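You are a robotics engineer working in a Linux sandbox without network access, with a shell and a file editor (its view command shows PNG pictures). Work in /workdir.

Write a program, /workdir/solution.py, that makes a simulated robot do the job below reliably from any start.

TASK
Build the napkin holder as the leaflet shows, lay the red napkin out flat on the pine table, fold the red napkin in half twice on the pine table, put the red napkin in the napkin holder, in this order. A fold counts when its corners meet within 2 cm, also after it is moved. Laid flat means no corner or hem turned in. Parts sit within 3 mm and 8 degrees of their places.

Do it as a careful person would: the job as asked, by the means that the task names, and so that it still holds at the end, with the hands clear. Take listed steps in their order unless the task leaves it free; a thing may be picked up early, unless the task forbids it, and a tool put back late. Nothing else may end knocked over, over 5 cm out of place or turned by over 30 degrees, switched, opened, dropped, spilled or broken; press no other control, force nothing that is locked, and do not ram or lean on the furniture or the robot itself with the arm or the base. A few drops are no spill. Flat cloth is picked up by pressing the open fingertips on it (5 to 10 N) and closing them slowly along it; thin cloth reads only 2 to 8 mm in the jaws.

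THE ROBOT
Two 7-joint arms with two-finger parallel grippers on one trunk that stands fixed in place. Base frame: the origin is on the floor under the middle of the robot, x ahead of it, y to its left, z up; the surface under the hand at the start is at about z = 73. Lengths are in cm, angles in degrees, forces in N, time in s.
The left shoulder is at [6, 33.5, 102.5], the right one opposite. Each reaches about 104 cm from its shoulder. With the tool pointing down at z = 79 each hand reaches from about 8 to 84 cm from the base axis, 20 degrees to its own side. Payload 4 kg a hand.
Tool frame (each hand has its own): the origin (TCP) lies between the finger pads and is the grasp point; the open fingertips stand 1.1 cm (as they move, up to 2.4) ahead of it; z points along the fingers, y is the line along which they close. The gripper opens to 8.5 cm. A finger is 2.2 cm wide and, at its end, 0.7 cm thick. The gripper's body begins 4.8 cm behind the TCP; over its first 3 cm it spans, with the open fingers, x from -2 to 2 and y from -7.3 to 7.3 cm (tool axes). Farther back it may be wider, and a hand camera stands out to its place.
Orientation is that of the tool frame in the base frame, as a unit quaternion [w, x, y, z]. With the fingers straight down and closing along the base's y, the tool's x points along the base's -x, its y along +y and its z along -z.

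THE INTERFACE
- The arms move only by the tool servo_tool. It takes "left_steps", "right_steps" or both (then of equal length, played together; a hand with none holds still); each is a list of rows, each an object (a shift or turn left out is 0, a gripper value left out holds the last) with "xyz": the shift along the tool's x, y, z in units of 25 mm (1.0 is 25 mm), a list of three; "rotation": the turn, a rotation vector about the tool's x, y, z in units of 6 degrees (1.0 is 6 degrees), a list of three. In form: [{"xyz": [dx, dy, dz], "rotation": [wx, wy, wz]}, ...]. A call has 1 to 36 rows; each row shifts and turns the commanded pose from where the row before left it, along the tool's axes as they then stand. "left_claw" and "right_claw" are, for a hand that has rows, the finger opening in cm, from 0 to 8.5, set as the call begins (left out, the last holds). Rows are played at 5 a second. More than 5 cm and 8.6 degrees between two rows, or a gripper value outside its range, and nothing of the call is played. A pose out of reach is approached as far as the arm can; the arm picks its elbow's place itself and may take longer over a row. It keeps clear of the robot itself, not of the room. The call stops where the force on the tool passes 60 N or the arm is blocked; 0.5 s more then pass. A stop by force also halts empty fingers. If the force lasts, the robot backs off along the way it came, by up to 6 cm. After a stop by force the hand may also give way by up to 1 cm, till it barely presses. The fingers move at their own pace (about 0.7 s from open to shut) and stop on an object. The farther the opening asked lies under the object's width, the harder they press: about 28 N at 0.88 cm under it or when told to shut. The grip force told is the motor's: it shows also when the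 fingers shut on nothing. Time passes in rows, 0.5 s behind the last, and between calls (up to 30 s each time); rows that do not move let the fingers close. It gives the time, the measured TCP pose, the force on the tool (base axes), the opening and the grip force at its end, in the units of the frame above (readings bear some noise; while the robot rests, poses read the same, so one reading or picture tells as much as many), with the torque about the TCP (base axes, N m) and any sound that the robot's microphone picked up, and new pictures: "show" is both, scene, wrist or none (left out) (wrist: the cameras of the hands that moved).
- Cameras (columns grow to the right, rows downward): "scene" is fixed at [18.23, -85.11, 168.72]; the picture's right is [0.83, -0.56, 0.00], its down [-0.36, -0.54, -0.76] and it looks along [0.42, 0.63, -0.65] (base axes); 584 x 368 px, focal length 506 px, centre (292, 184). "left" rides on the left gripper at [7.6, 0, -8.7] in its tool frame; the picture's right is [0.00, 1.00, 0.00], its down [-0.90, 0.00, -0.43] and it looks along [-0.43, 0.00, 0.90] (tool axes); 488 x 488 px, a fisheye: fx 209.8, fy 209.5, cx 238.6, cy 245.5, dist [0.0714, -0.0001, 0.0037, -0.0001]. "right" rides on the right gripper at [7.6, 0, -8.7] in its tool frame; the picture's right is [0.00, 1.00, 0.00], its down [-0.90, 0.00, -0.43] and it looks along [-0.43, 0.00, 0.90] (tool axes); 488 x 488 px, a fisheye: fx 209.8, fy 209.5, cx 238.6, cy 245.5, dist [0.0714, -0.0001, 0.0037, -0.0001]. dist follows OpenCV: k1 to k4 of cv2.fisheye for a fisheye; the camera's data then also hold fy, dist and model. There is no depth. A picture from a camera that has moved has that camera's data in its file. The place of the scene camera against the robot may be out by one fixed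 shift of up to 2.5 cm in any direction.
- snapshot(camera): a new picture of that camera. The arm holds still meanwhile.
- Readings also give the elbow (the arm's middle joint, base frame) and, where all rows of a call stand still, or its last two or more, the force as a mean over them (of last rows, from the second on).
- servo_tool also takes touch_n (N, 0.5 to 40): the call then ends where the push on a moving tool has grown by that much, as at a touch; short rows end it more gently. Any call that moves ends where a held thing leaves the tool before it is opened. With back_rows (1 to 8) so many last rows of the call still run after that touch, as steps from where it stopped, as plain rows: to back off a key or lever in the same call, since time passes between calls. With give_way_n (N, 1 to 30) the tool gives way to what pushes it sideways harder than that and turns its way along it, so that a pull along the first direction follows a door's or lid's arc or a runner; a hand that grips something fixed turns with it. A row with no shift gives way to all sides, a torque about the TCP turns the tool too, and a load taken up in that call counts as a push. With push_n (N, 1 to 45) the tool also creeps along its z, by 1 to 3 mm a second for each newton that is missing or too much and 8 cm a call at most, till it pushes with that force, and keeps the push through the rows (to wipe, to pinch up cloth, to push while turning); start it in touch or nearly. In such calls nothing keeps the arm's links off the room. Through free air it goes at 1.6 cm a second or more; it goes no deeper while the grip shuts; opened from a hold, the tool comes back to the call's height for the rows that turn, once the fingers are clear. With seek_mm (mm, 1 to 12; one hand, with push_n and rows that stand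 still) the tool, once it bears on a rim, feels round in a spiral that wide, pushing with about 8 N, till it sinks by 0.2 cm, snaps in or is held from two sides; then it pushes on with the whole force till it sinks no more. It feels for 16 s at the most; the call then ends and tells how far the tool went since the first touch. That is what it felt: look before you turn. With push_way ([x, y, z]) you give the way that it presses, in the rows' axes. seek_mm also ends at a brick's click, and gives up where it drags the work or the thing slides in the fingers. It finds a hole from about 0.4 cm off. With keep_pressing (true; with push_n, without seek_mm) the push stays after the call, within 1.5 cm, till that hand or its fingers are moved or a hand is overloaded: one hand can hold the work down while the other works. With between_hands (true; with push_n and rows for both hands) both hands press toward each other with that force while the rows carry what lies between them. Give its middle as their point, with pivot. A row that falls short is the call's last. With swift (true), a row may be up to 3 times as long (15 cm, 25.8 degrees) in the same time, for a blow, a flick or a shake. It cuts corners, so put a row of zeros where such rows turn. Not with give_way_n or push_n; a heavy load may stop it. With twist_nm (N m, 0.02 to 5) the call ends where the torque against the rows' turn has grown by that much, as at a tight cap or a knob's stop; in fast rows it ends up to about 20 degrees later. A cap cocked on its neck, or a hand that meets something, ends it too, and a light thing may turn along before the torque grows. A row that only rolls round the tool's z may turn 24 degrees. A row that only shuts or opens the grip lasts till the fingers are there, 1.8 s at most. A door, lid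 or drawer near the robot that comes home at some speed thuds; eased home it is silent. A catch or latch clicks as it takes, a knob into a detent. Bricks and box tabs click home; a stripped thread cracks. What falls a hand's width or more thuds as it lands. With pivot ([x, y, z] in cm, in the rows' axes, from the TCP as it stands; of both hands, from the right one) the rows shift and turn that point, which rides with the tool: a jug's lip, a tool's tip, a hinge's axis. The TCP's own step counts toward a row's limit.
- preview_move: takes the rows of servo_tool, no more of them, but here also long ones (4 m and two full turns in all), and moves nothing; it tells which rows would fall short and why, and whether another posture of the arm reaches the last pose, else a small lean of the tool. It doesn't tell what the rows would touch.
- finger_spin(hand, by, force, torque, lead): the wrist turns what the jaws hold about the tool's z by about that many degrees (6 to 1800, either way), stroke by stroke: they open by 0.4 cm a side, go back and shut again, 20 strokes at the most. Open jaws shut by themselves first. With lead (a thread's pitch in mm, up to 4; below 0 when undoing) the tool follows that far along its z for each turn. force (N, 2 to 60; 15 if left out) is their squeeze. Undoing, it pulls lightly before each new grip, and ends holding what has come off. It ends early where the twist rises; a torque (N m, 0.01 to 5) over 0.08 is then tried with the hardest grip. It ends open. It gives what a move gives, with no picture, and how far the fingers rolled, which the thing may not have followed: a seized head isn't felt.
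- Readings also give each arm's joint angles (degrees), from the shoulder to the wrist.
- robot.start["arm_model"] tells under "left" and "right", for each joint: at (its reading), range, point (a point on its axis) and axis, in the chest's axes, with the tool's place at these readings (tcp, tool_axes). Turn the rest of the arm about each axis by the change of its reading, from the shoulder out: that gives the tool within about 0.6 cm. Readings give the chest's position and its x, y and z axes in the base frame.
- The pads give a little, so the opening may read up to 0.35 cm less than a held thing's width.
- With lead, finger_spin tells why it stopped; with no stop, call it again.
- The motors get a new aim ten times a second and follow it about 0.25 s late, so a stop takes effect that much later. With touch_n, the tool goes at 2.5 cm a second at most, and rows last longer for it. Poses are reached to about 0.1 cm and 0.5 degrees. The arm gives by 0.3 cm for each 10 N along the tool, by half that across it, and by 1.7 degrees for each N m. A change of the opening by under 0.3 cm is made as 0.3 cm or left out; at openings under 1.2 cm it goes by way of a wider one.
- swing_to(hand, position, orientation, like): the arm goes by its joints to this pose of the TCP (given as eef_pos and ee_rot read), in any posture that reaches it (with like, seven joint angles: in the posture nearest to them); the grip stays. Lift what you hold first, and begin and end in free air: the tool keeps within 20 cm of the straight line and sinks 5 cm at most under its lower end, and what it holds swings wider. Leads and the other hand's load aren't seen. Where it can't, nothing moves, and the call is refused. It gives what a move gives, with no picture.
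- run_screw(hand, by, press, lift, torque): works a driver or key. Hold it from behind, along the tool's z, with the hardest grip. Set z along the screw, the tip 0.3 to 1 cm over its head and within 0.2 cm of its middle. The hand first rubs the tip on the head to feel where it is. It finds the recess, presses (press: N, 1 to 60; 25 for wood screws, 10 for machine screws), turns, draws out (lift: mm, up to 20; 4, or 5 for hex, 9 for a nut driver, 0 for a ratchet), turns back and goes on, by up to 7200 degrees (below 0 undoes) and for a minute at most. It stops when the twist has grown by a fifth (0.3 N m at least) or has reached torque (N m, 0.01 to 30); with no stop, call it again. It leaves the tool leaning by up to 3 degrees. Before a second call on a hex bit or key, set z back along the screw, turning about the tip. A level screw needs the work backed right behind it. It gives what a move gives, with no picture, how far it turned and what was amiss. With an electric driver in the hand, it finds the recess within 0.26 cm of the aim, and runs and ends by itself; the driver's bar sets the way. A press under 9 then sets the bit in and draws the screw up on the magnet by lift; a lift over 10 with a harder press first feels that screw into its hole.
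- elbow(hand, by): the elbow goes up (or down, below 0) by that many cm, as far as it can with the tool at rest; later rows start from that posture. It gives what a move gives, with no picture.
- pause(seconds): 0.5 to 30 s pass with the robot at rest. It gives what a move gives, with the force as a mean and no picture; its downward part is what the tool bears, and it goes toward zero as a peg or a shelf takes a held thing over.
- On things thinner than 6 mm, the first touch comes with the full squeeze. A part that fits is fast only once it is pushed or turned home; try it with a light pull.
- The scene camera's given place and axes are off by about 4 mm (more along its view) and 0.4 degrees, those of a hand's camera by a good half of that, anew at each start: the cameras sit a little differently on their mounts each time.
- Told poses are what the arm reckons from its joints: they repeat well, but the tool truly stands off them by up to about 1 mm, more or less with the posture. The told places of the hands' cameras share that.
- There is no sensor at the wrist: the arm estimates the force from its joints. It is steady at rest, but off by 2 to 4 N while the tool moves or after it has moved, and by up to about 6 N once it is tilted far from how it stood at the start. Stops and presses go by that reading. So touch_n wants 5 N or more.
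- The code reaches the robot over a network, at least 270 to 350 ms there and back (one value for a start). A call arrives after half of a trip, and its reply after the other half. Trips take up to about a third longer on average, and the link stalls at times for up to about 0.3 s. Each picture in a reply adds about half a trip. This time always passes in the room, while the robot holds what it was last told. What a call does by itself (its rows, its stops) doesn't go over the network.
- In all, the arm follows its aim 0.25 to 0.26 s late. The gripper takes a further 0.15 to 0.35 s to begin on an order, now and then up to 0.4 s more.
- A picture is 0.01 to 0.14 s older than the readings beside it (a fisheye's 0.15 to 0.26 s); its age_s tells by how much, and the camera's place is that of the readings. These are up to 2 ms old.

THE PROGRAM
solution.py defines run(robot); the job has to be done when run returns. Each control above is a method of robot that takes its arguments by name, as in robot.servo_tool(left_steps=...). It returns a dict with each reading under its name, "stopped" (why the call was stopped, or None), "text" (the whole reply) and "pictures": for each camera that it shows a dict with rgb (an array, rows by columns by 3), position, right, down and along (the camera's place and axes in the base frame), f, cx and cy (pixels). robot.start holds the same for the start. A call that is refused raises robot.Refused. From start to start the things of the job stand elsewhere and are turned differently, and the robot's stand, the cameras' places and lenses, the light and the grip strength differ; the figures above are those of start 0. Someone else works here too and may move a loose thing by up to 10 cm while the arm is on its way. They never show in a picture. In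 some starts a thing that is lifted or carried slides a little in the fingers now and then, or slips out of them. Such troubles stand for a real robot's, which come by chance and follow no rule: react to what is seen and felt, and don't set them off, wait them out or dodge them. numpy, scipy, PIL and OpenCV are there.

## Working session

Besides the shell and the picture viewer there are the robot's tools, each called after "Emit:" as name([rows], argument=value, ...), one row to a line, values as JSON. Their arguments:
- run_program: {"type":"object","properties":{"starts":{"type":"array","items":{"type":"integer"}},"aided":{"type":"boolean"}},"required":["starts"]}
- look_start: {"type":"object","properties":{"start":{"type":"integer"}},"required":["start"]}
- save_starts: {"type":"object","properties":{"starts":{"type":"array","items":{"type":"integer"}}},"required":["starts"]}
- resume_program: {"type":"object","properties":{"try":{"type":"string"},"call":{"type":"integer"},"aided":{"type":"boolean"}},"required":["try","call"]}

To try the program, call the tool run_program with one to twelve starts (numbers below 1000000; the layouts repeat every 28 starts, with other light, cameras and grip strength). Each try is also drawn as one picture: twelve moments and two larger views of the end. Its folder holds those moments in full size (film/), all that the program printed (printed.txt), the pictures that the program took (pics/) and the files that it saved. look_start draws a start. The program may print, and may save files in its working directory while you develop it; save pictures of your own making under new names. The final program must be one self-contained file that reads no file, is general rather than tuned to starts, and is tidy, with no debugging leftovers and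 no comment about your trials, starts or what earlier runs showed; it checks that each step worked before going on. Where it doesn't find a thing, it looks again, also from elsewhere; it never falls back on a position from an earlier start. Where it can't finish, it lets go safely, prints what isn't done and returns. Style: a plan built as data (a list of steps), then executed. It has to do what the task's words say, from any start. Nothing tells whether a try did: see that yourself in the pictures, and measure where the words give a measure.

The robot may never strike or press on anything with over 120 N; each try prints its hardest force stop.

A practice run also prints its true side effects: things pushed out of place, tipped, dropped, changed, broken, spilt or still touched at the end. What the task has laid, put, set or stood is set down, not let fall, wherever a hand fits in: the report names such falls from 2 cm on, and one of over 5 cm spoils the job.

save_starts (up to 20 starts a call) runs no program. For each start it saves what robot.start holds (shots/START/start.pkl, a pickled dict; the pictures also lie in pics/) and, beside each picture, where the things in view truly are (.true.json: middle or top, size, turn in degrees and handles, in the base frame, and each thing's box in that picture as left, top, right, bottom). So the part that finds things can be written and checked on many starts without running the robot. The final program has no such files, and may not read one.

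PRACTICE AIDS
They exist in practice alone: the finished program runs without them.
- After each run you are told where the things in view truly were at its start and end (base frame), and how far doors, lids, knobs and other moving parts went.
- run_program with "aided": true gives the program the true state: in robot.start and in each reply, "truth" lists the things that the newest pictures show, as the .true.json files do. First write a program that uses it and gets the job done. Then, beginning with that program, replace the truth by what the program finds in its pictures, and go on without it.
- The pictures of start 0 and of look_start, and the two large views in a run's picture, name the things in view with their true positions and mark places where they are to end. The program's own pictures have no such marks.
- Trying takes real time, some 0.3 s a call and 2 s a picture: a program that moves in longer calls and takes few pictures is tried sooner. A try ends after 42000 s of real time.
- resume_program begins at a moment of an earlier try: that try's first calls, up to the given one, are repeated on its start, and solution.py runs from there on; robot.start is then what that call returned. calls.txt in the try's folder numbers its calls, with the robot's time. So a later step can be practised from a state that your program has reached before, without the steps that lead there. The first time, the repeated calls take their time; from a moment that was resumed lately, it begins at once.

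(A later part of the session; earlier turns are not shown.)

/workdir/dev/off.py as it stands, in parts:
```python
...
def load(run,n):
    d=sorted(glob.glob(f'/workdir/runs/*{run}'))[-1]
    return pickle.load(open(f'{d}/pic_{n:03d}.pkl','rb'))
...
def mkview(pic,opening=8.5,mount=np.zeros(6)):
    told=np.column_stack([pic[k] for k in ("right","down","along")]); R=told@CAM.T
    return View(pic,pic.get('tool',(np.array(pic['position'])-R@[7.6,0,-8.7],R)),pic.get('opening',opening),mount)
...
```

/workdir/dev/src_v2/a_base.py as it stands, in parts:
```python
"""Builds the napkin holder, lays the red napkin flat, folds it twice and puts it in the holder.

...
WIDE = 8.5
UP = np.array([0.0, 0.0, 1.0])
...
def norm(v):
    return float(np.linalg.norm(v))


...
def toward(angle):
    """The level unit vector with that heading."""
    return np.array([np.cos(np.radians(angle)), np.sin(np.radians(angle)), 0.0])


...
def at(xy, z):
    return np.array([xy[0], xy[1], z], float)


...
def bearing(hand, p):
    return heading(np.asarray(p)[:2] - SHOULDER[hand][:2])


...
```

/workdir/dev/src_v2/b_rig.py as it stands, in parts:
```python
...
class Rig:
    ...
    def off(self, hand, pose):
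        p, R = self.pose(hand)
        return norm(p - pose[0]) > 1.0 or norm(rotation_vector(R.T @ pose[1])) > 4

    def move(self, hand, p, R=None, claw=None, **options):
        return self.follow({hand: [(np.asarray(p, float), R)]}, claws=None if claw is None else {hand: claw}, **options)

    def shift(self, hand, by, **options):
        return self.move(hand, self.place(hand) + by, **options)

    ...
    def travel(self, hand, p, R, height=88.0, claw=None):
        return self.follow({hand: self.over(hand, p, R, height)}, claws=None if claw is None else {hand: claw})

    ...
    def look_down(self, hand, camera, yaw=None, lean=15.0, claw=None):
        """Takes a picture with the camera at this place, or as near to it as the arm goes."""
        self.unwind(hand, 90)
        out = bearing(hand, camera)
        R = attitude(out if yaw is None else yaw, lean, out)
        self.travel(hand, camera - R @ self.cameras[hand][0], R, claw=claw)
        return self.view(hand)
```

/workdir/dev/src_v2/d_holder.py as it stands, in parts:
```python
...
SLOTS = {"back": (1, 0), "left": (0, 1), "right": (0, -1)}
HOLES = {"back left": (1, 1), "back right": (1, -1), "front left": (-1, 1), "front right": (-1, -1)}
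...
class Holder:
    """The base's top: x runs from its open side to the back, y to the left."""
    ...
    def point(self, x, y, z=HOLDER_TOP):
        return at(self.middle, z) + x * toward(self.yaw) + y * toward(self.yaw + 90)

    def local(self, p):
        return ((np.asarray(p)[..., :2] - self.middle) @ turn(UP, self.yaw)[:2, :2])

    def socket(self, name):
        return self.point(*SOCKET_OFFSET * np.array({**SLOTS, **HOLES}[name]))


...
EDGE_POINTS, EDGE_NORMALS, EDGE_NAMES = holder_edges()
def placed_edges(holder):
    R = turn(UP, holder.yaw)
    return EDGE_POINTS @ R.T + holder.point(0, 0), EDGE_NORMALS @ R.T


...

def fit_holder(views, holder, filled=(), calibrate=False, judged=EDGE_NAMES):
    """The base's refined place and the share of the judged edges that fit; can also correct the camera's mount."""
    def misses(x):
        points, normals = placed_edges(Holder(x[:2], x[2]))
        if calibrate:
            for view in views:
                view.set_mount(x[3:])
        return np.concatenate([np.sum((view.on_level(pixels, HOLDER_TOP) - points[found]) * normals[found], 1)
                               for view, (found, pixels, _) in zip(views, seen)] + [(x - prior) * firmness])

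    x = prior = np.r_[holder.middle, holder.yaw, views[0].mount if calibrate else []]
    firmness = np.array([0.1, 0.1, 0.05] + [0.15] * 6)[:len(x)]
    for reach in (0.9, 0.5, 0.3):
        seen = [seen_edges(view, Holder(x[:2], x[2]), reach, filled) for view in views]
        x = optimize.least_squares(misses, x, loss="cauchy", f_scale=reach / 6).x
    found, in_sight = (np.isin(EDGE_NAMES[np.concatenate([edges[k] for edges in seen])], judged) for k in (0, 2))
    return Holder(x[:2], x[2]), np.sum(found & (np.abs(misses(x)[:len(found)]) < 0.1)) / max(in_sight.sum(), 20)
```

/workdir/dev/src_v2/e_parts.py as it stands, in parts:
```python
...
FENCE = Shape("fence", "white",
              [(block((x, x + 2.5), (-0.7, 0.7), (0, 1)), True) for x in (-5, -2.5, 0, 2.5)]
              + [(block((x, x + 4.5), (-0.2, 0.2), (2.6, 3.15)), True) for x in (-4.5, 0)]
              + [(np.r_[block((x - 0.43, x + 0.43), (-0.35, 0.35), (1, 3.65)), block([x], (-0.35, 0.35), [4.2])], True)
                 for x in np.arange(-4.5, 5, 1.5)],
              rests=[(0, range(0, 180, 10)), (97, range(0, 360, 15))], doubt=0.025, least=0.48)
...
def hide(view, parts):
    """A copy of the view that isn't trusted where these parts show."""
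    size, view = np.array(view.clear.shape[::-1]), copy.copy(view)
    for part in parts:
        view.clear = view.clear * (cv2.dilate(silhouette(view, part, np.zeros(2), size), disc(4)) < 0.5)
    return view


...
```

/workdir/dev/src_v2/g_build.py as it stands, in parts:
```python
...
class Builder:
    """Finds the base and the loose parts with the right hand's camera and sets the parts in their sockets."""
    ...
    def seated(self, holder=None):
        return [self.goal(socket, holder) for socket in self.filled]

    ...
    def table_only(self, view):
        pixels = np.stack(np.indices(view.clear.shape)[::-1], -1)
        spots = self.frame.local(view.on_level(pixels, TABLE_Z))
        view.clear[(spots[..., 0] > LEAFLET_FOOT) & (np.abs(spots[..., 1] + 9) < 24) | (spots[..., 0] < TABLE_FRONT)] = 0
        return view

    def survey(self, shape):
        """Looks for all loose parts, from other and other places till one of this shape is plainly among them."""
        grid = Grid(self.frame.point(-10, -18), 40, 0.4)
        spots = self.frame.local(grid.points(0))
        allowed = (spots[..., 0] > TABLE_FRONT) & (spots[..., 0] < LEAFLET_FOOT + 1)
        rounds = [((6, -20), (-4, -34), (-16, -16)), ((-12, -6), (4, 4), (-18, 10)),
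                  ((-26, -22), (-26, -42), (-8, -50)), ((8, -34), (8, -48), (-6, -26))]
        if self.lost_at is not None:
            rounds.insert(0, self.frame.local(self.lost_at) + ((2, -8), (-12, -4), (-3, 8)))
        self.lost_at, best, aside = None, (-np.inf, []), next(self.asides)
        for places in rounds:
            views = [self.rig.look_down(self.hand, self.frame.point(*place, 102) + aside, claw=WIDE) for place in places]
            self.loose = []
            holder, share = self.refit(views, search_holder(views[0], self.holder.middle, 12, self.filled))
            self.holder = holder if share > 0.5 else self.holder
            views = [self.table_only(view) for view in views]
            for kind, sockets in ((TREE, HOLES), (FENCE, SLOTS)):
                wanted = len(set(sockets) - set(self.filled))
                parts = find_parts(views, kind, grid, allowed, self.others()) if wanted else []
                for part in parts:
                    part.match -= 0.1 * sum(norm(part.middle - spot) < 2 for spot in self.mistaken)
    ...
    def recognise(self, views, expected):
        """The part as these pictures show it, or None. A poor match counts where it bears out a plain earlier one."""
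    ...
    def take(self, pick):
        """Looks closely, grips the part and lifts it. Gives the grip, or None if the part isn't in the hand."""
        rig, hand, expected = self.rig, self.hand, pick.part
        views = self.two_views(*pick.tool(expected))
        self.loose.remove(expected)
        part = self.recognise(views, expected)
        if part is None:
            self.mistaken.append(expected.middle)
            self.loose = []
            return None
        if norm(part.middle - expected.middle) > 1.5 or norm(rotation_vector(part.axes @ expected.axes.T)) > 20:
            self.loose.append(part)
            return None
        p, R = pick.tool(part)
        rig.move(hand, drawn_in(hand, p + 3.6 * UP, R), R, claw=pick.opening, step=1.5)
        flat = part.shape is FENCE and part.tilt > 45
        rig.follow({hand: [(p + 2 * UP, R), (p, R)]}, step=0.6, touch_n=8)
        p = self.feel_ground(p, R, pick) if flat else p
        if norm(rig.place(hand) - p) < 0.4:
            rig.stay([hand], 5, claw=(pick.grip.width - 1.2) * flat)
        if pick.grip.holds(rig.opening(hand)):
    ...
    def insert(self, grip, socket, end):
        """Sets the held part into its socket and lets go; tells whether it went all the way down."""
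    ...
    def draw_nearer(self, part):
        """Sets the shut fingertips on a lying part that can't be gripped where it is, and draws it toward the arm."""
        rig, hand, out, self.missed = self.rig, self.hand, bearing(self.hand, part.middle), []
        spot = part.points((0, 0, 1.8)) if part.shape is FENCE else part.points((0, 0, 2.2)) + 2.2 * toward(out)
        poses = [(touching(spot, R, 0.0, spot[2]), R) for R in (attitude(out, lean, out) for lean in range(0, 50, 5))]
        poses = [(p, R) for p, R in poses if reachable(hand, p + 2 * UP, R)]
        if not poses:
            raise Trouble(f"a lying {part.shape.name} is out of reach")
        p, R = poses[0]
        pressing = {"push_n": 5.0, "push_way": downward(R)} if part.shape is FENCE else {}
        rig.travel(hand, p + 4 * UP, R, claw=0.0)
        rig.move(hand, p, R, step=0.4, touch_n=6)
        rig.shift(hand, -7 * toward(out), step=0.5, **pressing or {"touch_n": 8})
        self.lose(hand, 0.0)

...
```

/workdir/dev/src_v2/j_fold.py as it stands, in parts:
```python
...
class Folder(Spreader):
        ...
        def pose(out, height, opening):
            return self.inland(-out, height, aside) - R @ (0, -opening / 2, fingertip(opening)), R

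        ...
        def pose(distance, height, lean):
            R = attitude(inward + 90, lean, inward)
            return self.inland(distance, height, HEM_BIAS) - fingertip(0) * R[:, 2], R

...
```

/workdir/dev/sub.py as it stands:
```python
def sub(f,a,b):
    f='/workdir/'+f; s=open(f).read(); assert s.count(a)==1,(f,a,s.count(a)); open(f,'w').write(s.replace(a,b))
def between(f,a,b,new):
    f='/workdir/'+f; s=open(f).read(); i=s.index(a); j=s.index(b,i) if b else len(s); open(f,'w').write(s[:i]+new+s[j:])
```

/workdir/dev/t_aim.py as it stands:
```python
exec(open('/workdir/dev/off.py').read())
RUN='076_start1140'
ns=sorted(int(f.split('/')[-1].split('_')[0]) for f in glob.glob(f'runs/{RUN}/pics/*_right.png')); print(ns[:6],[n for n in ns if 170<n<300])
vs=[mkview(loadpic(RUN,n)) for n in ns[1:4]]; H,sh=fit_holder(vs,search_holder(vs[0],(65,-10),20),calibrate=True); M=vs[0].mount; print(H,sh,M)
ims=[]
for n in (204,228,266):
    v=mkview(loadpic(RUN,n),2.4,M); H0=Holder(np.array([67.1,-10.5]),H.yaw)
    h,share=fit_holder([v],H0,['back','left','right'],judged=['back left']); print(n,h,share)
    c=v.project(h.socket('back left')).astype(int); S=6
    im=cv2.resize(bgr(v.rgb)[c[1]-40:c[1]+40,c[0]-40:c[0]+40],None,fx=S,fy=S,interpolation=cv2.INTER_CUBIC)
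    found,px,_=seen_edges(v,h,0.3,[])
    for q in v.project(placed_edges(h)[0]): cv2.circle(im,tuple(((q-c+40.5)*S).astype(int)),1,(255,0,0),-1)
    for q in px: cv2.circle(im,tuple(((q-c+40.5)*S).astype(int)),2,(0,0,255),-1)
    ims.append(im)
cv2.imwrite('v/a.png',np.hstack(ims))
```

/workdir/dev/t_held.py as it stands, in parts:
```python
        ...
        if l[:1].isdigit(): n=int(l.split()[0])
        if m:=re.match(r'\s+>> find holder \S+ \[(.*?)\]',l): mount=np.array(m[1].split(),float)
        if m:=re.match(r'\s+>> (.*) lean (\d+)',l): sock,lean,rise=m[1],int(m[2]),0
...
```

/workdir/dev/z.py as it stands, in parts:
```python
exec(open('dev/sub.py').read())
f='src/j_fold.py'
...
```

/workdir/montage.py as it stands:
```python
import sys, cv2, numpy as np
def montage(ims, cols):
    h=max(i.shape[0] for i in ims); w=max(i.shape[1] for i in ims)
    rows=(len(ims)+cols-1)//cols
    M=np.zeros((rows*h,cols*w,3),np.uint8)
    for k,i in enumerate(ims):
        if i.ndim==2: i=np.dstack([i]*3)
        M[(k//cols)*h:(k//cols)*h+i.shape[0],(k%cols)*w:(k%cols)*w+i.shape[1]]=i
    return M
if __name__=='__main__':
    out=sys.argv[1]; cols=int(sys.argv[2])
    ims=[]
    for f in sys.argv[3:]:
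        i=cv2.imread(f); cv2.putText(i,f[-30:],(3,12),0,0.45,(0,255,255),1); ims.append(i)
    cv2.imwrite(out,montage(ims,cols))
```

View /workdir/v/a.png

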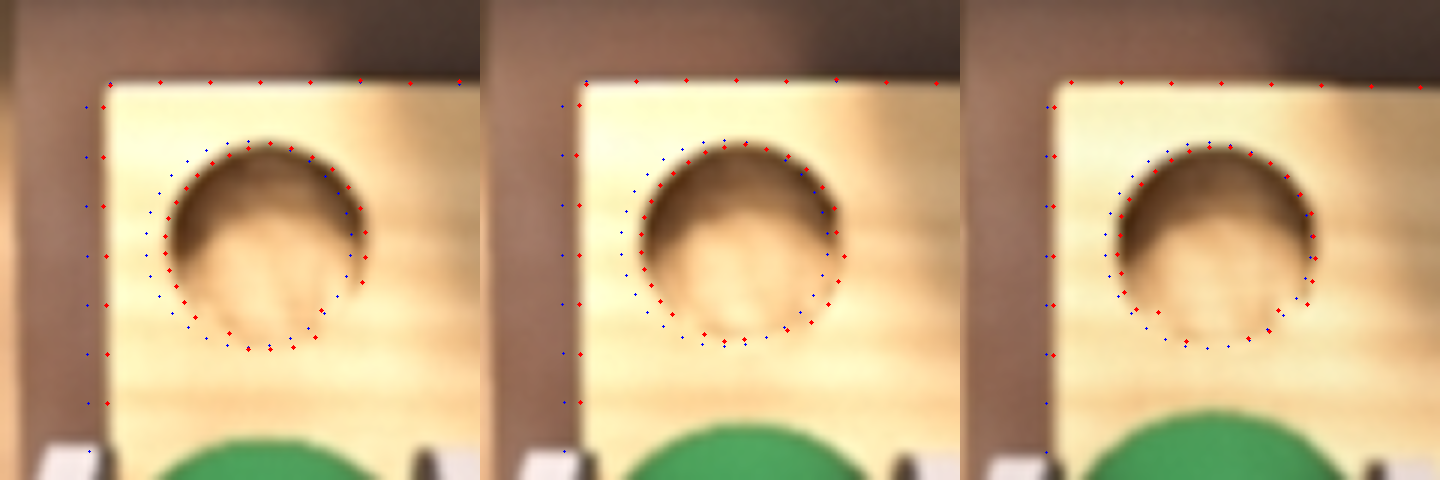

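```bash
cd /workdir && python - <<'EOF'
exec(open('dev/sub.py').read())
sub('src/d_holder.py','''def fit_holder(views, holder, filled=(), calibrate=False, judged=EDGE_NAMES):
    """The base's refined place and the share of the judged edges that fit; can also correct the camera's mount."""
''','''def fit_holder(views, holder, filled=(), calibrate=False, judged=EDGE_NAMES):
    """The base's place as the judged edges and those near them show it, and the share of the judged edges that fit.

    With `calibrate`, the camera's mount is corrected too.
    """
    apart = np.linalg.norm(EDGE_POINTS[:, None] - EDGE_POINTS[np.isin(EDGE_NAMES, judged)], axis=-1).min(1)
    weights = 1 / (1 + (apart / 10) ** 2)

''')
sub('src/d_holder.py','''        points, normals = placed_edges(Holder(x[:2], x[2]))
        if calibrate:''','''        points, normals = placed_edges(Holder(x[:2], x[2]))
        normals = normals * weights[:, None]
        if calibrate:''')
EOF
grep -n -B2 -A1 ">> holder" runs/074_start*/log.txt | cut -c1-150 | head -12; grep -h "find holder\|STEP" $(ls -d runs/074_start* | head -1)/log.txt | head -12; ls -d runs/07[0-5]*
```

```text
runs/074_start1112/log.txt-62-51 servo {'right_steps': 2} t 135.9 real 319  | r [75.88, -9.18, 79.98] w 0.61 g 33.5 F [-0.3, -1.0, -0.2] T [0.13, 0.05
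runs/074_start1112/log.txt-63-52 snapshot {'camera': 'right'} taken
runs/074_start1112/log.txt:64:   >> holder [ 0.01 -0.02  0.02] 0.8
runs/074_start1112/log.txt-65-53 servo {'right_steps': 5} t 138.6 real 327  | r [81.24, -8.95, 81.17] w 0.61 g 33.3 F [-0.5, -1.3, 0.3] T [0.06, 0.02,
--
runs/074_start1112/log.txt-92-73 servo {'right_steps': 2} t 179.3 real 437  | r [67.64, -5.13, 80.02] w 0.61 g 33.5 F [-0.3, -0.7, 0.7] T [0.12, 0.03,
runs/074_start1112/log.txt-93-74 snapshot {'camera': 'right'} taken
runs/074_start1112/log.txt:94:   >> holder [-0.08  0.03  0.01] 0.99
runs/074_start1112/log.txt-95-75 servo {'right_steps': 5} t 182.0 real 446  | r [66.88, 0.21, 80.63] w 0.61 g 33.5 F [-1.2, -1.9, -0.2] T [0.15, -0.05
--
runs/074_start1112/log.txt-129-101 servo {'right_steps': 2} t 241.9 real 613  | r [67.97, -15.73, 80.33] w 0.61 g 33.6 F [0.5, -0.7, -0.8] T [-0.1, 0.
runs/074_start1112/log.txt-130-102 snapshot {'camera': 'right'} taken
   >> STEP find the holder's base
   >> find holder 0.91 [-0.05  0.    0.12  0.12 -0.02  0.01] [70.73 -9.79]
   >> find holder 0.96 [ 0.1  -0.04 -0.21 -0.01  0.25  0.08] [70.8  -9.74]
   >> STEP set a fence in the back slot
   >> STEP set a fence in the left slot
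   >> STEP set a fence in the right slot
   >> STEP set a tree in the back left hole
   >> STEP set a tree in the back right hole
   >> STEP set a tree in the front left hole
   >> STEP set a tree in the front right hole
   >> STEP see that the holder is complete
   >> find holder 0.97 [ 0.1  -0.04 -0.21 -0.01  0.25  0.08] [ 67.48 -10.14]
runs/070_start1072
runs/071_start1082
runs/071_start1086
runs/071_start1101
runs/071_start1102
runs/071_start1103
runs/071_start1104
runs/071_start1105
runs/071_start1106
runs/071_start1107
runs/071_start1108
runs/071_start1109
runs/071_start1111
runs/072_start1112
runs/072_start1113
runs/072_start1115
runs/072_start1116
runs/072_start1117
runs/072_start1118
runs/072_start1119
runs/072_start1120
runs/072_start1121
runs/072_start1122
runs/072_start1123
runs/072_start1124
runs/073_start1084
runs/073_start1086
runs/073_start1105
runs/073_start1111
runs/073_start1112
runs/073_start20
runs/074_start1112
runs/074_start1115
runs/074_start1130
runs/074_start1131
runs/074_start1132
runs/074_start1133
runs/074_start1135
runs/074_start1136
runs/074_start1137
runs/074_start1138
runs/075_start1137
```

```bash
cd /workdir && cat > dev/t_aim2.py <<'EOF'
exec(open('/workdir/dev/off.py').read())
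import re
from multiprocessing import Pool
cv2.setNumThreads(1)
src=open('src/d_holder.py').read(); src=src[src.index('def fit_holder'):]
F={}
for k in (1000,15,10,6):
    exec(src.replace('apart / 10',f'apart / {k}')); F[k]=fit_holder
C=[]
for f in sorted(glob.glob('runs/07[1-4]*/log.txt')):
    M=None;sock=None;n=None
    for l in open(f):
        if m:=re.search(r'find holder \S+ \[(.*?)\]',l): M=np.array(m.group(1).split(),float)
        if m:=re.search(r'>> (back left|back right|front left|front right|back|left|right) lean',l): sock=m.group(1)
        if 'snapshot' in l: n=int(l.split()[0])
        if '>> holder' in l and sock in HOLES and M is not None: C.append((f.split('/')[1],n,M,sock,float(l.split()[-1])))
def case(c):
    run,n,M,sock,sh=c; d=load(run,n); v=mkview(d[0]['right'],2.4,M)
    h=[t for t in d[1] if t['name']=='napkin holder' and 'centre' in t]
    if not h: return None
    H=Holder(np.array(h[0]['centre'][:2]),h[0]['yaw']+90)
    b=Builder(None); b.holder=b.frame=H; b.filled=list(SLOTS)+list(HOLES)[:list(HOLES).index(sock)]
    v=hide(v,b.seated()); r={}
    for k,f in F.items():
        hh,s=f([v],H,b.filled,judged=[sock]); r[k]=(s,*hh.socket(sock)[:2],norm(hh.middle-H.middle),hh.yaw-H.yaw)
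    return c,r
with Pool(2) as P: R=[r for r in P.map(case,C) if r]
print(len(R))
for k in F:
    A=np.array([r[1][k] for r in R]); B=np.array([r[1][6] for r in R])
    print(k,'share',np.round(np.percentile(A[:,0],(0,2,5,20,50)),2),'off local',np.round(np.percentile(np.linalg.norm((A-B)[:,1:3],axis=1),(50,90,98,100)),2),'mid',np.round(np.percentile(A[:,3],(50,90,100)),2),'yaw',np.round(np.percentile(abs(A[:,4]),(50,90,100)),2))
EOF
time python dev/t_aim2.py; python dev/t_aim.py | tail -3
```

```text
143
1000 share [0.27 0.4  0.67 0.8  0.9 ] off local [0.01 0.02 0.15 0.19] mid [0.08 0.15 0.34] yaw [0.25 0.55 0.71]
15 share [0.67 0.67 0.74 0.8  0.93] off local [0.   0.01 0.02 0.03] mid [0.08 0.15 0.32] yaw [0.25 0.55 0.73]
10 share [0.67 0.67 0.77 0.8  0.93] off local [0.   0.01 0.01 0.02] mid [0.08 0.15 0.32] yaw [0.24 0.51 0.73]
6 share [0.67 0.67 0.77 0.8  0.93] off local [0. 0. 0. 0.] mid [0.08 0.16 0.31] yaw [0.23 0.48 0.91]
204 Holder(middle=array([ 67.29033206, -10.52818632]), yaw=np.float64(5.566613698262301)) 0.9
228 Holder(middle=array([ 67.32444464, -10.54370733]), yaw=np.float64(5.4965865613331095)) 0.9333333333333333
266 Holder(middle=array([ 67.33395724, -10.46044585]), yaw=np.float64(5.386250545051179)) 0.8
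real	0m12.733s
user	0m22.856s
sys	0m1.404s
```

```bash
cd /workdir && python - <<'EOF'
exec(open('dev/sub.py').read())
f='src/g_build.py'
sub(f,'''        if self.lost_at is not None:
            rounds.insert(0, self.frame.local(self.lost_at) + ((2, -8), (-12, -4), (-3, 8)))
        self.lost_at, best, aside = None, (-np.inf, []), next(self.asides)
        for places in rounds:
            views = [self.rig.look_down(self.hand, self.frame.point(*place, 102) + aside, claw=WIDE) for place in places]
''','''        shaded = [self.holder.point(x, y) for x, y in ((-4, -5), (-4, 5), (4, 0))]
        if self.lost_at is not None:
            rounds.insert(0, self.frame.local(self.lost_at) + ((2, -8), (-12, -4), (-3, 8)))
            shaded.insert(0, self.lost_at)
        self.lost_at, best, aside = None, (-np.inf, []), next(self.asides)
        rounds = [[self.frame.point(*place, 102) + aside for place in places] for places in rounds]
        rounds += [self.shading(spot + aside) for spot in shaded if shape is FENCE]
        for places in rounds:
            views = [self.rig.look_down(self.hand, place, claw=WIDE) for place in places]
''')
sub(f,'''    def survey(self, shape):''','''    def shading(self, spot):
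        """Camera places from which a spot shows between the fingers, where the hand's shadow keeps glare off it."""
        out = bearing(self.hand, spot)
        return [at(spot, 96) + x * toward(out) + y * toward(out + 90) for x, y in ((8.5, -2.5), (11, 0), (8.5, 2.5))]

    def survey(self, shape):''')
sub(f,'''        part = self.recognise(views, expected)
        if part is None:
''','''        part = self.recognise(views, expected)
        if part is None and expected.shape is FENCE:
            behind = rig.pose(hand)
            views = [self.table_only(rig.look_down(hand, place)) for place in self.shading(expected.middle)]
            part = self.recognise(views, expected)
            rig.travel(hand, *behind)
        if part is None:
''')
sub(f,'''        rig.move(hand, p, R, step=0.4, touch_n=6)
        rig.shift(hand, -7 * toward(out), step=0.5, **pressing or {"touch_n": 8})
''','''        touched = rig.move(hand, p - 0.25 * UP, R, step=0.4, touch_n=6)
        if touched or not pressing:
            rig.shift(hand, -7 * toward(out), step=0.5, **pressing or {"touch_n": 8})
''')
EOF
grep -n "def at\b" -A3 src/a_base.py; grep -n "def bearing" -A4 src/a_base.py; grep -n "def touching" -A8 src/a_base.py; cat src/j_fold.py
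```

```text
54:def at(xy, z):
55-    return np.array([xy[0], xy[1], z], float)
56-
57-
96:def bearing(hand, p):
97-    return heading(np.asarray(p)[:2] - SHOULDER[hand][:2])
98-
99-
100-def wrist_bend(hand, p, R):
127:def touching(xy, R, opening, z=TABLE_Z):
128-    """The TCP's place at which the lowest edge of the fingertips touches a level at this point."""
129-    low = fingertip(opening) * R[:, 2] - 1.1 * np.clip(R[2, 0] / 0.15, -1, 1) * R[:, 0]
130-    tips = block((-1.1, 1.1), (-opening / 2 - 0.7, opening / 2 + 0.7), [fingertip(opening)]) @ R.T
131-    return at(np.asarray(xy)[:2] - low[:2], z - tips[:, 2].min())
132-
133-
134-def downward(R):
135-    return (-UP @ R).tolist()


# ---------------------------------------------------------------- folding

CLAMP_ROWS, CLAMP_LEAN = range(-25, -31, -1), 42
CREASE_PINCH, CREASE_PUSH, CREASE_BIAS = 3.4, 7.0, 0.4
HEM_BIAS = 1.5


class Folder(Spreader):
    """Folds the napkin, and lets it jut out over the table's left end where the left hand is to take it by its faces."""

    @cached_property
    def row(self):
        """How far along the table's left end the napkin is taken, so that the left hand still reaches under it."""
        R = attitude(self.table.yaw, CLAMP_LEAN, self.table.yaw - 90)
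        return min(CLAMP_ROWS, key=lambda row: max(stretch("left", self.table.point(row, TABLE_END + 3, TABLE_Z), R), 67.5))

    def fold_once(self):
        """Lifts the flat napkin at both ends of the crease and lays the hanging halves down together."""
        middles = (self.spread.square + np.roll(self.spread.square, -1, 0)) / 2
        left, right = (max(middles, key=lambda point: point @ self.way(angle)) for angle in (90, -90))
        way = unit(left - right)
        left, right = (end - CREASE_BIAS * across(way) for end in (left, right))
        poses = self.plan_pair([Hold(left - 1.4 * way, across(way)), Hold(right + 1.6 * way, across(way))], CREASE_PINCH)
        if not poses:
            self.spread_once(self.spread, self.way(180))
        if not poses or not self.pinch_up(poses, CREASE_PINCH, CREASE_PUSH, (0.1, 0.5)):
            return False
        return self.lay_halved(Bar(self.rig, self.table))

    def spans(self, hand, tip, inward):
        """How far the two halves of the napkin reach out on the table from a hand that holds up its crease."""
        view, outs = self.rig.view(hand), np.arange(-17, 17, 0.1)
        points = at(tip, CLOTH_Z) + outs[:, None, None] * np.cross(UP, inward) + np.arange(0, 3, 0.25)[:, None] * inward
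        red = (view.sample(view.redness, points) > 0.3) & (view.sample(view.clear, points) > 0.9)
        outs = outs[red.mean(1) > 0.4]
        return -outs.min(initial=0), outs.max(initial=0)

    def let_out(self, bar):
        """Sets the pinched crease down and spreads it with the opening fingers."""
        bar.lift(0.4, step=0.6)
        for opening in (None, 3.0, 5.0, 6.5):
            self.rig.stay(HANDS, 4, claw=opening, push_n=6.0)
        self.rise(HANDS)

    def lay_halved(self, bar):
        """Lifts the pinched crease and, if the halves hang from it evenly, lays them down toward the robot."""
        bar.lift(7, step=1.0)
        tips = bar.tips()
        spans = [self.spans(hand, tip, unit(other - tip)) for hand, tip, other in zip(HANDS, tips, tips[::-1])]
        dbg('tent', 7, np.round(spans, 1).tolist())
        if np.ptp(spans) > 1.4:
            self.let_out(bar)
            return False
        self.open_side = self.way(0)
        bar.lift(19, step=1.2)
        stages = [(self.row - SIDE / 4 + ahead, LANE + 2, height, 0)
                  for ahead, height in ((22, 19), (22, 17.5), (19, 14), (13, 10.5), (6, 4.5), (0, 0.9))]
        bar.go(stages[0], step=1.5, swivel=4)
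        self.rig.stay(HANDS, 5)
        bar.go(*stages[1:], step=1.2)
        self.release(HANDS, 3.5)
        self.look_closely(self.spot(self.row, LANE + 2))
        dbg_fold('F1', 0)
        return self.spread.is_halved(self.open_side)

    def look_closely(self, around, support=TABLE_Z):
        return self.look(around, support + 0.35, support + 29)

    @cached_property
    def end(self):
        """The place on the table's left edge where the napkin is taken, and the heading from there on to the table."""
        for place in ((0, -6), (4, -12), (-5, -2)):
            view = self.view_from(self.spot(self.row + place[0], TABLE_END + place[1]), 100)
            if edge := table_edge(view, self.spot(self.row, TABLE_END), self.table.yaw - 90, 12):
                return edge
        raise Trouble("the table's left end isn't to be seen")

    def inland(self, distance, height=0.0, aside=0.0):
        return self.end[0] + distance * toward(self.end[1]) + aside * toward(self.end[1] + 90) + height * UP

    def slide(self, xy, yaw, *stages):
        """Presses on the napkin with open fingers and takes it through stages of place and turn."""
        R = attitude(yaw)
        p = touching(xy, R, WIDE)
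        if self.hover({"left": (p, R)}, WIDE):
            self.press("left", p, R, 8.0)
            way = [(at(xy, self.rig.place("left")[2]), attitude(yaw + spin)) for xy, spin in stages]
            self.rig.follow({"left": way}, step=1.2, swivel=4, push_n=8.0)
            self.rise(["left"])

    def jut(self, facing, overhang, corner=False):
        """Slides and turns the napkin till the side or corner that now faces this way juts out by that much."""
        outward = self.end[1] + 180
        for attempt in range(8):
            box = self.spread.box
            outs = (box if corner else (box + np.roll(box, 1, 0)) / 2) - box.mean(0)
            out = max(outs, key=lambda out: out @ toward(facing)[:2])
            half = (SIDE / 8 ** 0.5 if corner else SIDE / 2) - 0.1
            middle = box.mean(0) - out + half * unit(out)
            spin, to = wrap(outward - heading(out)), self.inland(half - overhang)[:2]
            dbg('jut', round(spin, 1), np.round(self.table.local(to) - self.table.local(middle), 1))
            slack = (2.0 if corner else 1.0) * max(1, (attempt + 2) / 4)
            if abs(spin) < 2 * slack and abs((to - middle) @ toward(outward)[:2]) < 0.35 * slack and norm(to - middle) < 0.8:
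                return (self.end[0][:2] - middle) @ toward(self.end[1])[:2] + half
            free = self.spot(-21, 38)
            stages = [(free, 0), (free, spin)] if abs(spin) > 25 else []
            if abs(spin) > 25 or norm(to - middle) > 16:
                to = to - 3 * toward(outward)[:2]
            to = to + 0.25 * unit(to - middle)
            yaw = min(heading(out) + np.arange(0, 360, 90), key=lambda yaw: abs(wrap(yaw + spin / 2 - self.table.yaw)))
            self.slide(middle, yaw, *stages, (to, spin))
            facing = heading(out) + wrap(split_attitude(self.rig.pose("left")[1])[0] - yaw)
            if not self.look_closely(to).is_folded:
                break
        raise Trouble("the napkin can't be brought to the table's edge")

    def clamp(self, overhang, aside):
        """Brings one finger up under the jutting cloth and shuts the other on it; tells whether the hand has it."""
        rig, R = self.rig, attitude(self.end[1] + 90, CLAMP_LEAN, self.end[1])

        def pose(out, height, opening):
            return self.inland(-out, height, aside) - R @ (0, -opening / 2, fingertip(opening)), R

        rig.swing("left", drawn_in("left", pose(-2, 11, 6)[0], R), R, (-24, 55, 34, 80, -50, 90))
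        if not rig.move("left", *pose(overhang + 1.5, 1.4, 6), claw=6) and self.spread.lies_as_in(rig.view("left")):
            stages = ((overhang + 1.5, -2.8), (0.7, -2.8), (1.0, -1.3), (0.8, -0.5))
            rig.follow({"left": [pose(*stage, 6) for stage in stages]}, step=0.8, touch_n=8)
            if not rig.off("left", pose(*stages[-1], 6)):
                for out, height, opening in ((0.6, -0.3, 4.5), (0.45, -0.1, 3.2), (0.35, 0.0, 2.0)):
                    rig.move("left", *pose(out, height, opening), claw=opening)
                rig.stay(["left"], 4, claw=0)
                dbg_view('clamped')
                if self.has_cloth("left"):
                    return True
            rig.follow({"left": [(rig.place("left") - 4 * toward(self.end[1]), R), pose(overhang + 3, 1.4, 4)]},
                       claws={"left": 4}, step=0.5)
        self.rise(["left"])
        return False

    def take_at_edge(self, facing, overhang, corner=False):
        """Takes the side or corner of the napkin that now faces this way; gives how far it juts out then."""
        for _ in range(4):
            jutting = self.jut(facing, overhang, corner)
            if self.clamp(jutting, 0 if corner else HEM_BIAS):
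                return jutting
            facing = self.end[1] + 180
            if not self.look_closely(self.spread.middle).is_folded:
                break
        raise Trouble("the napkin can't be taken at the table's edge")

    def fold_again(self):
        """Takes the left end of the halved napkin and lays it over on the right one."""
        rig, inward = self.rig, self.end[1]
        overhang = self.take_at_edge(inward + 180, 2.0)
        last, self.open_side = SIDE - 2 * overhang + 0.95, self.way(-45)

        def pose(distance, height, lean):
            R = attitude(inward + 90, lean, inward)
            return self.inland(distance, height, HEM_BIAS) - fingertip(0) * R[:, 2], R

        stages = ((1.2, 2.4, 20), (3, 3.1, -10), (6, 3.1, -30), (12, 3.1, -35), (last - 5, 3, -35), (last, 0.9, -35))
        rig.follow({"left": [pose(*stage) for stage in stages]}, step=0.7, swivel=4)
        dbg_view('held')
        rig.stay(["left"], 3, claw=1.5)
        rig.move("left", *pose(last + 0.3, 2.0, -38), claw=3.8, step=0.3)
        rig.follow({"left": [pose(last + 2, 2.4, -38), pose(last + 5, 3.5, -38)]}, step=0.6)
        self.rise(["left"])
        self.look_closely(self.inland(0.75 * SIDE - overhang)[:2])
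        dbg_fold('F2', 0)
        return self.spread.is_quartered

    def put_in_holder(self):
        """Carries the folded napkin by its four corners and lays it along the holder's diagonal."""
        rig, builder, inward = self.rig, self.builder, self.end[1]
        self.take_at_edge(self.table.yaw - 45, 3.0, corner=True)
        builder.find_holder()
        rig.park("right")
        holder, yaw, self.open_side = builder.holder, builder.holder.yaw + 45, self.way(135)

        def pose(along, height):
            tip = holder.point(0, 0.7, HOLDER_TOP + height) + along * toward(yaw + 90)
            return swayed("left", tip, attitude(yaw), yaw - 90)

        way = [swayed("left", self.inland(by, height), attitude(inward + 90, lean, inward), inward)
               for by, height, lean in ((1.5, 6, 35), (5, 13, 20), (12, 20, 0), (14, 25, 0))]
        rig.follow({"left": way}, step=1.2, swivel=4)
        dbg_fold('hang')
        rig.follow({"left": [pose(25, 27), pose(-8, 27), pose(-11.5, 21)]}, step=1.5, swivel=4)
        rig.stay(["left"], 5)
        rig.follow({"left": [pose(*stage) for stage in ((-11.5, 19), (-9, 16.5), (-3, 13), (3, 7.5), (6.6, 0.8))]}, step=1.0)
        dbg_fold('laid')
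        rig.stay(["left"], 4, claw=3.0)
        rig.follow({"left": [pose(7.6, 1.4), pose(8.2, 2.6), pose(8.4, 4), pose(8.4, 10)]}, step=0.6)
        spread = self.look_closely(holder.point(-3, 3)[:2], HOLDER_TOP)
        dbg_fold('END', 0)
        inside = np.abs(holder.local(spread.outline)).max() < SOCKET_OFFSET
        return inside and spread.is_box(15, 15, 3.2) and spread.pleats < 1.8
```

```bash
cd /workdir && cat src/i_cloth.py
```

```text
# ---------------------------------------------------------------- handling cloth

PINCH, BITE = 4.0, 2.8
WORK_MIDDLE = (-20.0, 37.0)
LANE = WORK_MIDDLE[1]
FAR_ROW = -6.0
OVERSHOOT, SLACK = 2.0, 7.0
SWAYS = rotation([(roll, pitch, 0) for pitch, roll in sorted(itertools.product(range(-60, 61, 2), range(-45, 46, 3)),
                                                             key=lambda sway: sway[0] ** 2 + 4 * sway[1] ** 2)])


@dataclass(eq=False)
class Hold:
    """Where the fingers stand, and the line along which they close, to pinch up cloth near a point of its edge."""
    point: np.ndarray
    closing: np.ndarray
    worth: float = 0.0
    edge: np.ndarray = None


def gripper_points(p, R, opening):
    boxes = [block(*(np.linspace(low, high, 4) for low, high in box.T)) for box in gripper_boxes(opening)]
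    points = np.concatenate(boxes)
    return np.r_[points, points * (1, -1, 1)] @ R.T + p


def apart(left, right):
    """Whether the hands keep clear of each other at these poses, with the arms uncrossed."""
    gap = gripper_gaps((gripper_points(*left, PINCH) - right[0]) @ right[1], gripper_boxes(PINCH)).min()
    order = wrap(bearing("right", wrist_of(*left)) - bearing("right", wrist_of(*right)))
    beyond = norm((wrist_of(*left) - SHOULDER["right"])[:2]) - norm((wrist_of(*right) - SHOULDER["right"])[:2])
    return gap > 2.5 and (order > 5 or beyond > 15 and order > -14)


def swayed(hand, tip, R, yaw):
    """The pose with the shut fingertips at a point, swayed from R, by choice along `yaw`, no more than reach needs."""
    attitudes = turn(UP, yaw) @ SWAYS @ turn(UP, -yaw) @ R
    wrists = tip - (WRIST_TO_TCP + fingertip(0)) * attitudes[:, :, 2]
    reach = np.linalg.norm(wrists - SHOULDER[hand], axis=1)
    R = attitudes[np.max([reach - WRIST_REACH + 2, 33 - reach, 25 - wrists[:, 0], 0 * reach], 0).argmin()]
    return tip - fingertip(0) * R[:, 2], R


class Bar:
    """Both hands with cloth between them, moved as one by stages: their middle in the table's axes, height, heading."""

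    def __init__(self, rig, table):
        self.rig, self.table = rig, table
        left, right = self.tips()
        self.width, yaw = norm(left - right), heading(left - right) - 90
        self.attitudes = {hand: turn(UP, -yaw) @ rig.pose(hand)[1] for hand in HANDS}
        self.stage = np.array([*table.local((left + right) / 2), left[2] - TABLE_Z, wrap(yaw - table.yaw)])

    def tips(self):
        return [p + fingertip(0) * R[:, 2] for p, R in map(self.rig.pose, HANDS)]

    def pose(self, hand, u, v, height, angle):
        yaw = self.table.yaw + angle
        tip = self.table.point(u, v, TABLE_Z + height) + toward(yaw + (90 if hand == "left" else -90)) * self.width / 2
        return swayed(hand, tip, turn(UP, yaw) @ self.attitudes[hand], yaw)

    def go(self, *stages, **options):
        way = []
        for stage in np.array(stages, float):
            count = int(max(abs(stage[3] - self.stage[3]) / 15, norm(stage[:3] - self.stage[:3]) / 10)) + 1
            way, self.stage = way + list(np.linspace(self.stage, stage, count + 1)[1:]), stage
        stopped = self.rig.follow({hand: [self.pose(hand, *stage) for stage in way] for hand in HANDS}, **options)
        dbg_if(stopped, 'STOP', self.stage)
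        return stopped

    def lift(self, height, **options):
        return self.go((*self.stage[:2], height, self.stage[3]), **options)

    def stretch(self, width):
        """Draws the hands apart to that width, or till the cloth is taut."""
        if width > self.width:
            self.width = width
            if self.go(self.stage, step=0.3, touch_n=5):
                self.width = norm(np.subtract(*self.tips())) - 0.8


class Hands:
    """Pinching, pressing and dragging cloth on the table beside the holder."""

    def __init__(self, rig, builder):
        self.rig, self.builder = rig, builder
        self.spread, self.open_side, self.missed = None, np.zeros(2), []

    @cached_property
    def table(self):
        frame = self.builder.frame
        for place in ((-26, 35), (-20, 28), (-32, 40)):
            if edge := table_edge(self.view_from(frame.point(*place)), frame.point(TABLE_EDGE, 35), frame.yaw, 20):
                point, yaw = edge
                return Holder((point - TABLE_EDGE * toward(yaw) - 35 * toward(yaw + 90))[:2], yaw)
        raise Trouble("the table's edge isn't to be seen")

    def spot(self, u, v):
        return self.table.point(u, v)[:2]

    def way(self, angle):
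        return toward(self.table.yaw + angle)[:2]

    def view_from(self, xy, height=110.0):
        """A picture from the left hand's camera, with the right hand out of the way."""
        rig, frame = self.rig, self.builder.frame
        aside = drawn_in("right", frame.point(-22, -20, 98), attitude(15, 10, 15))
        if rig.place("right")[1] > aside[1] + 2:
            rig.travel("right", aside, attitude(15, 10, 15), height=92)
        rig.unwind("right", 75)
        cramped = max(38 - norm((at(xy, 0) - SHOULDER["left"])[:2]), 0)
        return rig.look_down("left", at(xy, height) + cramped * toward(frame.yaw), frame.yaw, 7 - min(2 * cramped, 13), WIDE)

    def look(self, around=None, z=CLOTH_Z, height=110.0):
        """The napkin, seen whole from above."""
        spots = [self.spot(*place) for place in ((8, 34), WORK_MIDDLE, (-15, 5), (20, 40))]
        spots = ([] if around is None else [around]) + spots
        for attempt in range(8):
            middle = spots.pop(0)
            view = self.view_from(middle - self.way(0), height)
            spread = Spread([view], middle, z)
            dbg_look(spread, view)
            if spread.area > 60 and norm(spread.middle - middle) < (10 if spread.in_full_view else 2 * (attempt > 1)):
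                self.spread = spread
                return spread
            spots, height = [spread.middle] + spots if spread.area > 30 else spots + [middle], 110.0
        raise Trouble("the napkin isn't to be seen")

    def stands(self, hand, xy, closing, opening=PINCH):
        """(cost, place, attitude) for either way round to set both fingertips down at a point, where in reach."""
        z = HOLDER_TOP if np.abs(self.builder.holder.local(xy)).max() < HOLDER_HALF - 3 else TABLE_Z
        obstacles, found = self.builder.obstacles(), []
        obstacles = obstacles[(np.linalg.norm(obstacles[:, :2] - xy, axis=1) < 32) & (obstacles[:, 2] > z + 0.1)]
        for yaw in heading(closing) + np.array([-90, 90]):
            for lean in sorted(range(-25, 46, 5), key=abs):
                R = attitude(yaw, lean, yaw)
                p = touching(xy, R, opening, z)
                room = gripper_gaps((obstacles - p) @ R, gripper_boxes(opening)).min(initial=9)
                if room > 0.6 and all(reachable(hand, p + lift * UP, R, WRIST_REACH - 0.7) for lift in (0, 3)):
                    found.append(((lean / 25) ** 2 + (wrap(yaw - bearing(hand, p)) / 90) ** 2, p, R))
                    break
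        return sorted(found, key=lambda stand: stand[0])

    def plan_pair(self, pair, opening=PINCH):
        """Each hand's pose at its hold, such that the hands can then turn to stand side by side, or None."""
        spin, options = wrap(self.table.yaw + 90 - heading(pair[0].point - pair[1].point)), []
        for hand, hold, side in zip(HANDS, pair, (90, -90)):
            middle = bearing(hand, self.spot(*WORK_MIDDLE) + 15 * self.way(side))
            options.append([(cost + ((wrap(split_attitude(R)[0] - middle) + spin) / 100) ** 4, (p, R))
                            for cost, p, R in self.stands(hand, hold.point, hold.closing, opening)])
        plans = [(left[0] + right[0], {"left": left[1], "right": right[1]})
                 for left, right in itertools.product(*options) if apart(left[1], right[1])]
        return min(plans, key=lambda plan: plan[0], default=(0, None))[1]

    def hover(self, poses, opening):
        """Brings the hands over their poses; tells whether they got there and the napkin still lies as last seen."""
        rig = self.rig
        for order in (poses.items(), reversed(poses.items())):
            if not any(rig.travel(hand, p + 4 * UP, R, height=86.5, claw=opening) for hand, (p, R) in order):
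                if self.spread.lies_as_in(rig.view("left")):
                    return True
                self.rise(poses)
                break
            self.rise(poses)
            for hand in poses:
                rig.unwind(hand, 0)
        return False

    def press(self, hand, p, R, force):
        """Sets the hovering fingertips down and presses; gives that force with the offset of the arm's reading added."""
        self.rig.move(hand, p + 0.7 * UP, R, step=1.5)
        force += float(np.clip(self.rig.force(hand)[2] - 0.5, -1.0, 4.5))
        self.rig.stay([hand], 5, push_n=force, push_way=downward(R))
        return force

    def has_cloth(self, hand):
        return self.rig.opening(hand) > 0.1

    def pinch_up(self, poses, opening=PINCH, force=7.0, widths=(0.1, 2.0)):
        """Pinches up the cloth with each of the hands; tells whether they all have it."""
        rig = self.rig
        if not self.hover(poses, opening):
            return False
        pushes = [self.press(hand, p, R, force) for hand, (p, R) in poses.items()]
        rig.stay(poses, 4, claw=0, push_n=sum(pushes) / len(pushes))
        rig.follow({hand: [(rig.place(hand) + UP, None)] for hand in poses}, step=1)
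        dbg('pinched', [rig.opening(hand) for hand in poses])
        if all(widths[0] < rig.opening(hand) < widths[1] for hand in poses):
            return True
        self.release(poses, opening)
        return False

    def rise(self, hands, by=8.0):
        poses = {hand: self.rig.pose(hand) for hand in hands}
        self.rig.follow({hand: [(p + 2 * UP, R), (drawn_in(hand, p + by * UP, R), R)] for hand, (p, R) in poses.items()},
                        step=2.5)

    def release(self, hands, opening=PINCH):
        self.rig.stay(hands, 4, claw=opening)
        self.rise(hands)

    def fetch(self, spread):
        """Slides the napkin to where both hands reach it."""
        by = self.spot(*WORK_MIDDLE) - spread.middle
        corners = [corner.point(3.5, 3.5) for corner in spread.points if corner.plain > 0.4]
        ahead = [point for point in corners if unit(point - spread.middle) @ unit(by) > 0.3]
        inner = sorted(spread.inside(2.75), key=lambda point: 2 * abs((point - spread.middle) @ across(by)) - point @ by)
        for point in ahead + inner[::5]:
            for _, p, R in self.stands("left", point, across(toward(bearing("left", point))), 0.0):
                if reachable("left", p + at(by, 0), R):
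                    if self.hover({"left": (p, R)}, 0.0):
                        self.press("left", p, R, 6.0)
                        self.rig.shift("left", at(by, 0), step=1.8, push_n=6.0, push_way=downward(R))
                        self.rise(["left"])
                    return
        raise Trouble("the napkin is out of reach")


class Spreader(Hands):
    """Lifts the napkin by one hem, lays it with that hem over the table's front edge and draws it back."""

    def holds(self, spread):
        found = []
        for corner in spread.points:
            inward = unit(corner.sides.sum(0))
            tip = corner.tip + corner.gap * inward * (corner.plain < 0.25)
            worth = 0.5 + 2 * corner.plain
            if corner.sides[0] @ corner.sides[1] > 0.6:
                found.append(Hold(tip + BITE * inward, inward, worth, tip))
            else:
                found += [Hold(tip + BITE * side + 1.0 * sign * across(side), side, worth, tip)
                          for side, sign in zip(corner.sides, (1, -1))]
        return found + [Hold(hem.point(0, BITE), hem.sides[1], 0.8 * hem.plain, hem.tip) for hem in spread.hems()]

    def pairs(self, spread, facing):
        """Pairs of holds for the left and the right hand, the most promising first, without those just missed."""
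        def promise(left, right):
            span = left.edge - right.edge
            inward = -across(unit(span))
            offsets = (spread.outline - right.edge) @ inward
            overhang = min(-offsets.min(), offsets.max() + 12 * (facing is None))
            square = abs(left.closing @ inward) + abs(right.closing @ inward)
            between = sum(np.linalg.norm(edges - hold.edge, axis=1) for hold in (left, right)) < norm(span) + 0.5
            hem = np.minimum(worths[between], 0.4).sum() / 3
            wanted = 0 if facing is None else 3 * unit((left.edge + right.edge) / 2 - middle) @ facing + hem
            return (left.worth + right.worth + min(norm(span), 29) / 12 - max(norm(span) - 32, 0) / 2
                    - overhang / 8 + square / 2 + wanted)

        middle, holds = spread.middle, self.holds(spread)
        edges, worths = np.array([hold.edge for hold in holds]), np.array([hold.worth for hold in holds])
        pairs = [pair for pair in itertools.permutations(holds, 2)
                 if norm(pair[0].point - pair[1].point) > 12 and unit(pair[0].point - pair[1].point) @ self.way(110) > -0.1]
        for missed in self.missed:
            pairs = [pair for pair in pairs
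                     if max(norm(new.point - old.point) for new, old in zip(pair, missed)) > 1.2 * len(self.missed)]
        return sorted(pairs, key=lambda pair: -promise(*pair))

    def lay_over_edge(self):
        """Lifts the pinched napkin, pulls it taut and lays it toward the robot; a bunched one stays short of the edge."""
        bar = Bar(self.rig, self.table)
        u, v, _, angle = bar.stage
        bar.go((u, v, 12, angle), (-18, (v + LANE) / 2, 32, angle), (-16, LANE, 33, 0), step=2.5)
        bar.stretch(SIDE - 2.2)
        bar.go((0, LANE, 32, 0), (-3, LANE, 27, 0), (-9, LANE, 23, 0), (-22, LANE, 13, 0), step=2.0)
        laid = Spread([self.rig.view(hand) for hand in HANDS], self.spot(*WORK_MIDDLE))
        band = np.array([self.spot(u, LANE + v) for u in range(-15, -9) for v in range(-11, 12)])
        dbg('band', round(laid.value(laid.cloth, band).mean(), 2), round(laid.value(laid.seen, band).mean(), 2), round(bar.width, 1))
        safe = laid.value(laid.cloth, band).mean() > 0.93 and bar.width > 21 and all(map(self.has_cloth, HANDS))
        bar.go((TABLE_EDGE - OVERSHOOT, LANE, 2.2, 0) if safe else (TABLE_EDGE + 10, LANE, 1, 0), step=2.0)
        self.release(HANDS)
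        return safe

    def draw_back(self, spread):
        """Presses on the napkin's far corners, lets it down over the edge a little and draws it on to the table."""
        points = [max(spread.inside(1.75), key=lambda point: point @ self.way(angle)) for angle in (40, -40)]
        rows = self.table.local(points)[:, 0]
        by, slack = self.way(0) * (FAR_ROW - rows.max()), self.way(0) * np.clip(rows.min() - TABLE_EDGE - 6, 0, SLACK)
        poses = {}
        for hand, point in zip(HANDS, points):
            stands = self.stands(hand, point + by, across(toward(bearing(hand, point + by))), 0.0)
            if not stands or not reachable(hand, stands[0][1] - at(by, 0), stands[0][2]):
                return self.fetch(spread)
            poses[hand] = stands[0][1] - at(by, 0), stands[0][2]
        if not apart(*poses.values()):
            return self.fetch(spread)
        if not self.hover(poses, 0.0):
            return None
        for hand in HANDS:
            self.press(hand, *poses[hand], 6.0)
        for shift in (-slack, slack + by):
            self.rig.follow({hand: [(self.rig.place(hand) + at(shift, 0), None)] for hand in HANDS}, step=1.5, push_n=6.0)
        self.rise(HANDS)

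    def shake_out(self, spread):
        """Lifts the top layer by one corner, so that the napkin falls open, and lays it toward the robot."""
        for corner in sorted(spread.points, key=lambda corner: -corner.tip @ self.open_side * spread.is_folded):
            inward = unit(corner.sides.sum(0))
            for _, p, R in self.stands("left", corner.tip + 3.6 * inward, inward, 3.0)[:1]:
                if self.pinch_up({"left": (p, R)}, 3.0, 6.0):
                    stages = ((-18, 46), (-6, 46), (-8, 38), (-20, 18), (-36, 1.2))
                    tips = [p + 10 * UP] + [self.table.point(u, LANE, TABLE_Z + height) for u, height in stages]
                    self.rig.follow({"left": [swayed("left", tip, R, self.table.yaw) for tip in tips]}, step=2.5)
                    self.release(["left"])
                return
        self.fetch(spread)

    def spread_once(self, spread, facing=None):
        pairs = self.pairs(spread, facing)
        far = norm(spread.middle - self.spot(*WORK_MIDDLE)) > 14
        for pair in pairs[:80 * (not far)]:
            if poses := self.plan_pair(pair):
                dbg_pair(pair)
                self.missed = [] if self.pinch_up(poses) else self.missed + [pair]
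                if not self.missed and self.lay_over_edge():
                    self.draw_back(self.look(self.spot(-29, LANE)))
                return
        self.missed = []
        self.fetch(spread)

    def lay_flat(self):
        """Works on the napkin till it lies flat within both hands' reach."""
        middle, areas = self.spot(*WORK_MIDDLE), []
        for attempt in range(20):
            self.rig.unwind("left", 65)
            spread = self.look(middle if attempt else self.spread and self.spread.middle)
            if spread.is_flat and norm(spread.middle - middle) < 10:
                return True
            in_holder = np.abs(self.builder.holder.local(spread.outline)).max(1).min() < HOLDER_HALF
            stuck = len(areas) > 3 and max(spread.area, *areas[-3:]) < min(1.1 * max(areas[:-3]), 0.8 * SIDE ** 2)
            if not in_holder and (spread.is_flat or norm(spread.middle - middle) > 14):
                self.fetch(spread)
            elif attempt < 2 and spread.is_box(SIDE / 2, SIDE, 3):
                self.spread_once(spread, self.open_side)
            elif in_holder or spread.is_folded or stuck:
                self.shake_out(spread)
                areas = []
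            else:
                if spread.area > 0.8 * SIDE ** 2:
                    facing = self.way(0 if len(areas) % 4 == 3 else -90)
                else:
                    facing = unit(unit(spread.points[0].tip - spread.middle) + self.way(0) / 2) if areas else None
                self.spread_once(spread, facing)
                areas.append(spread.area)
        return False
```

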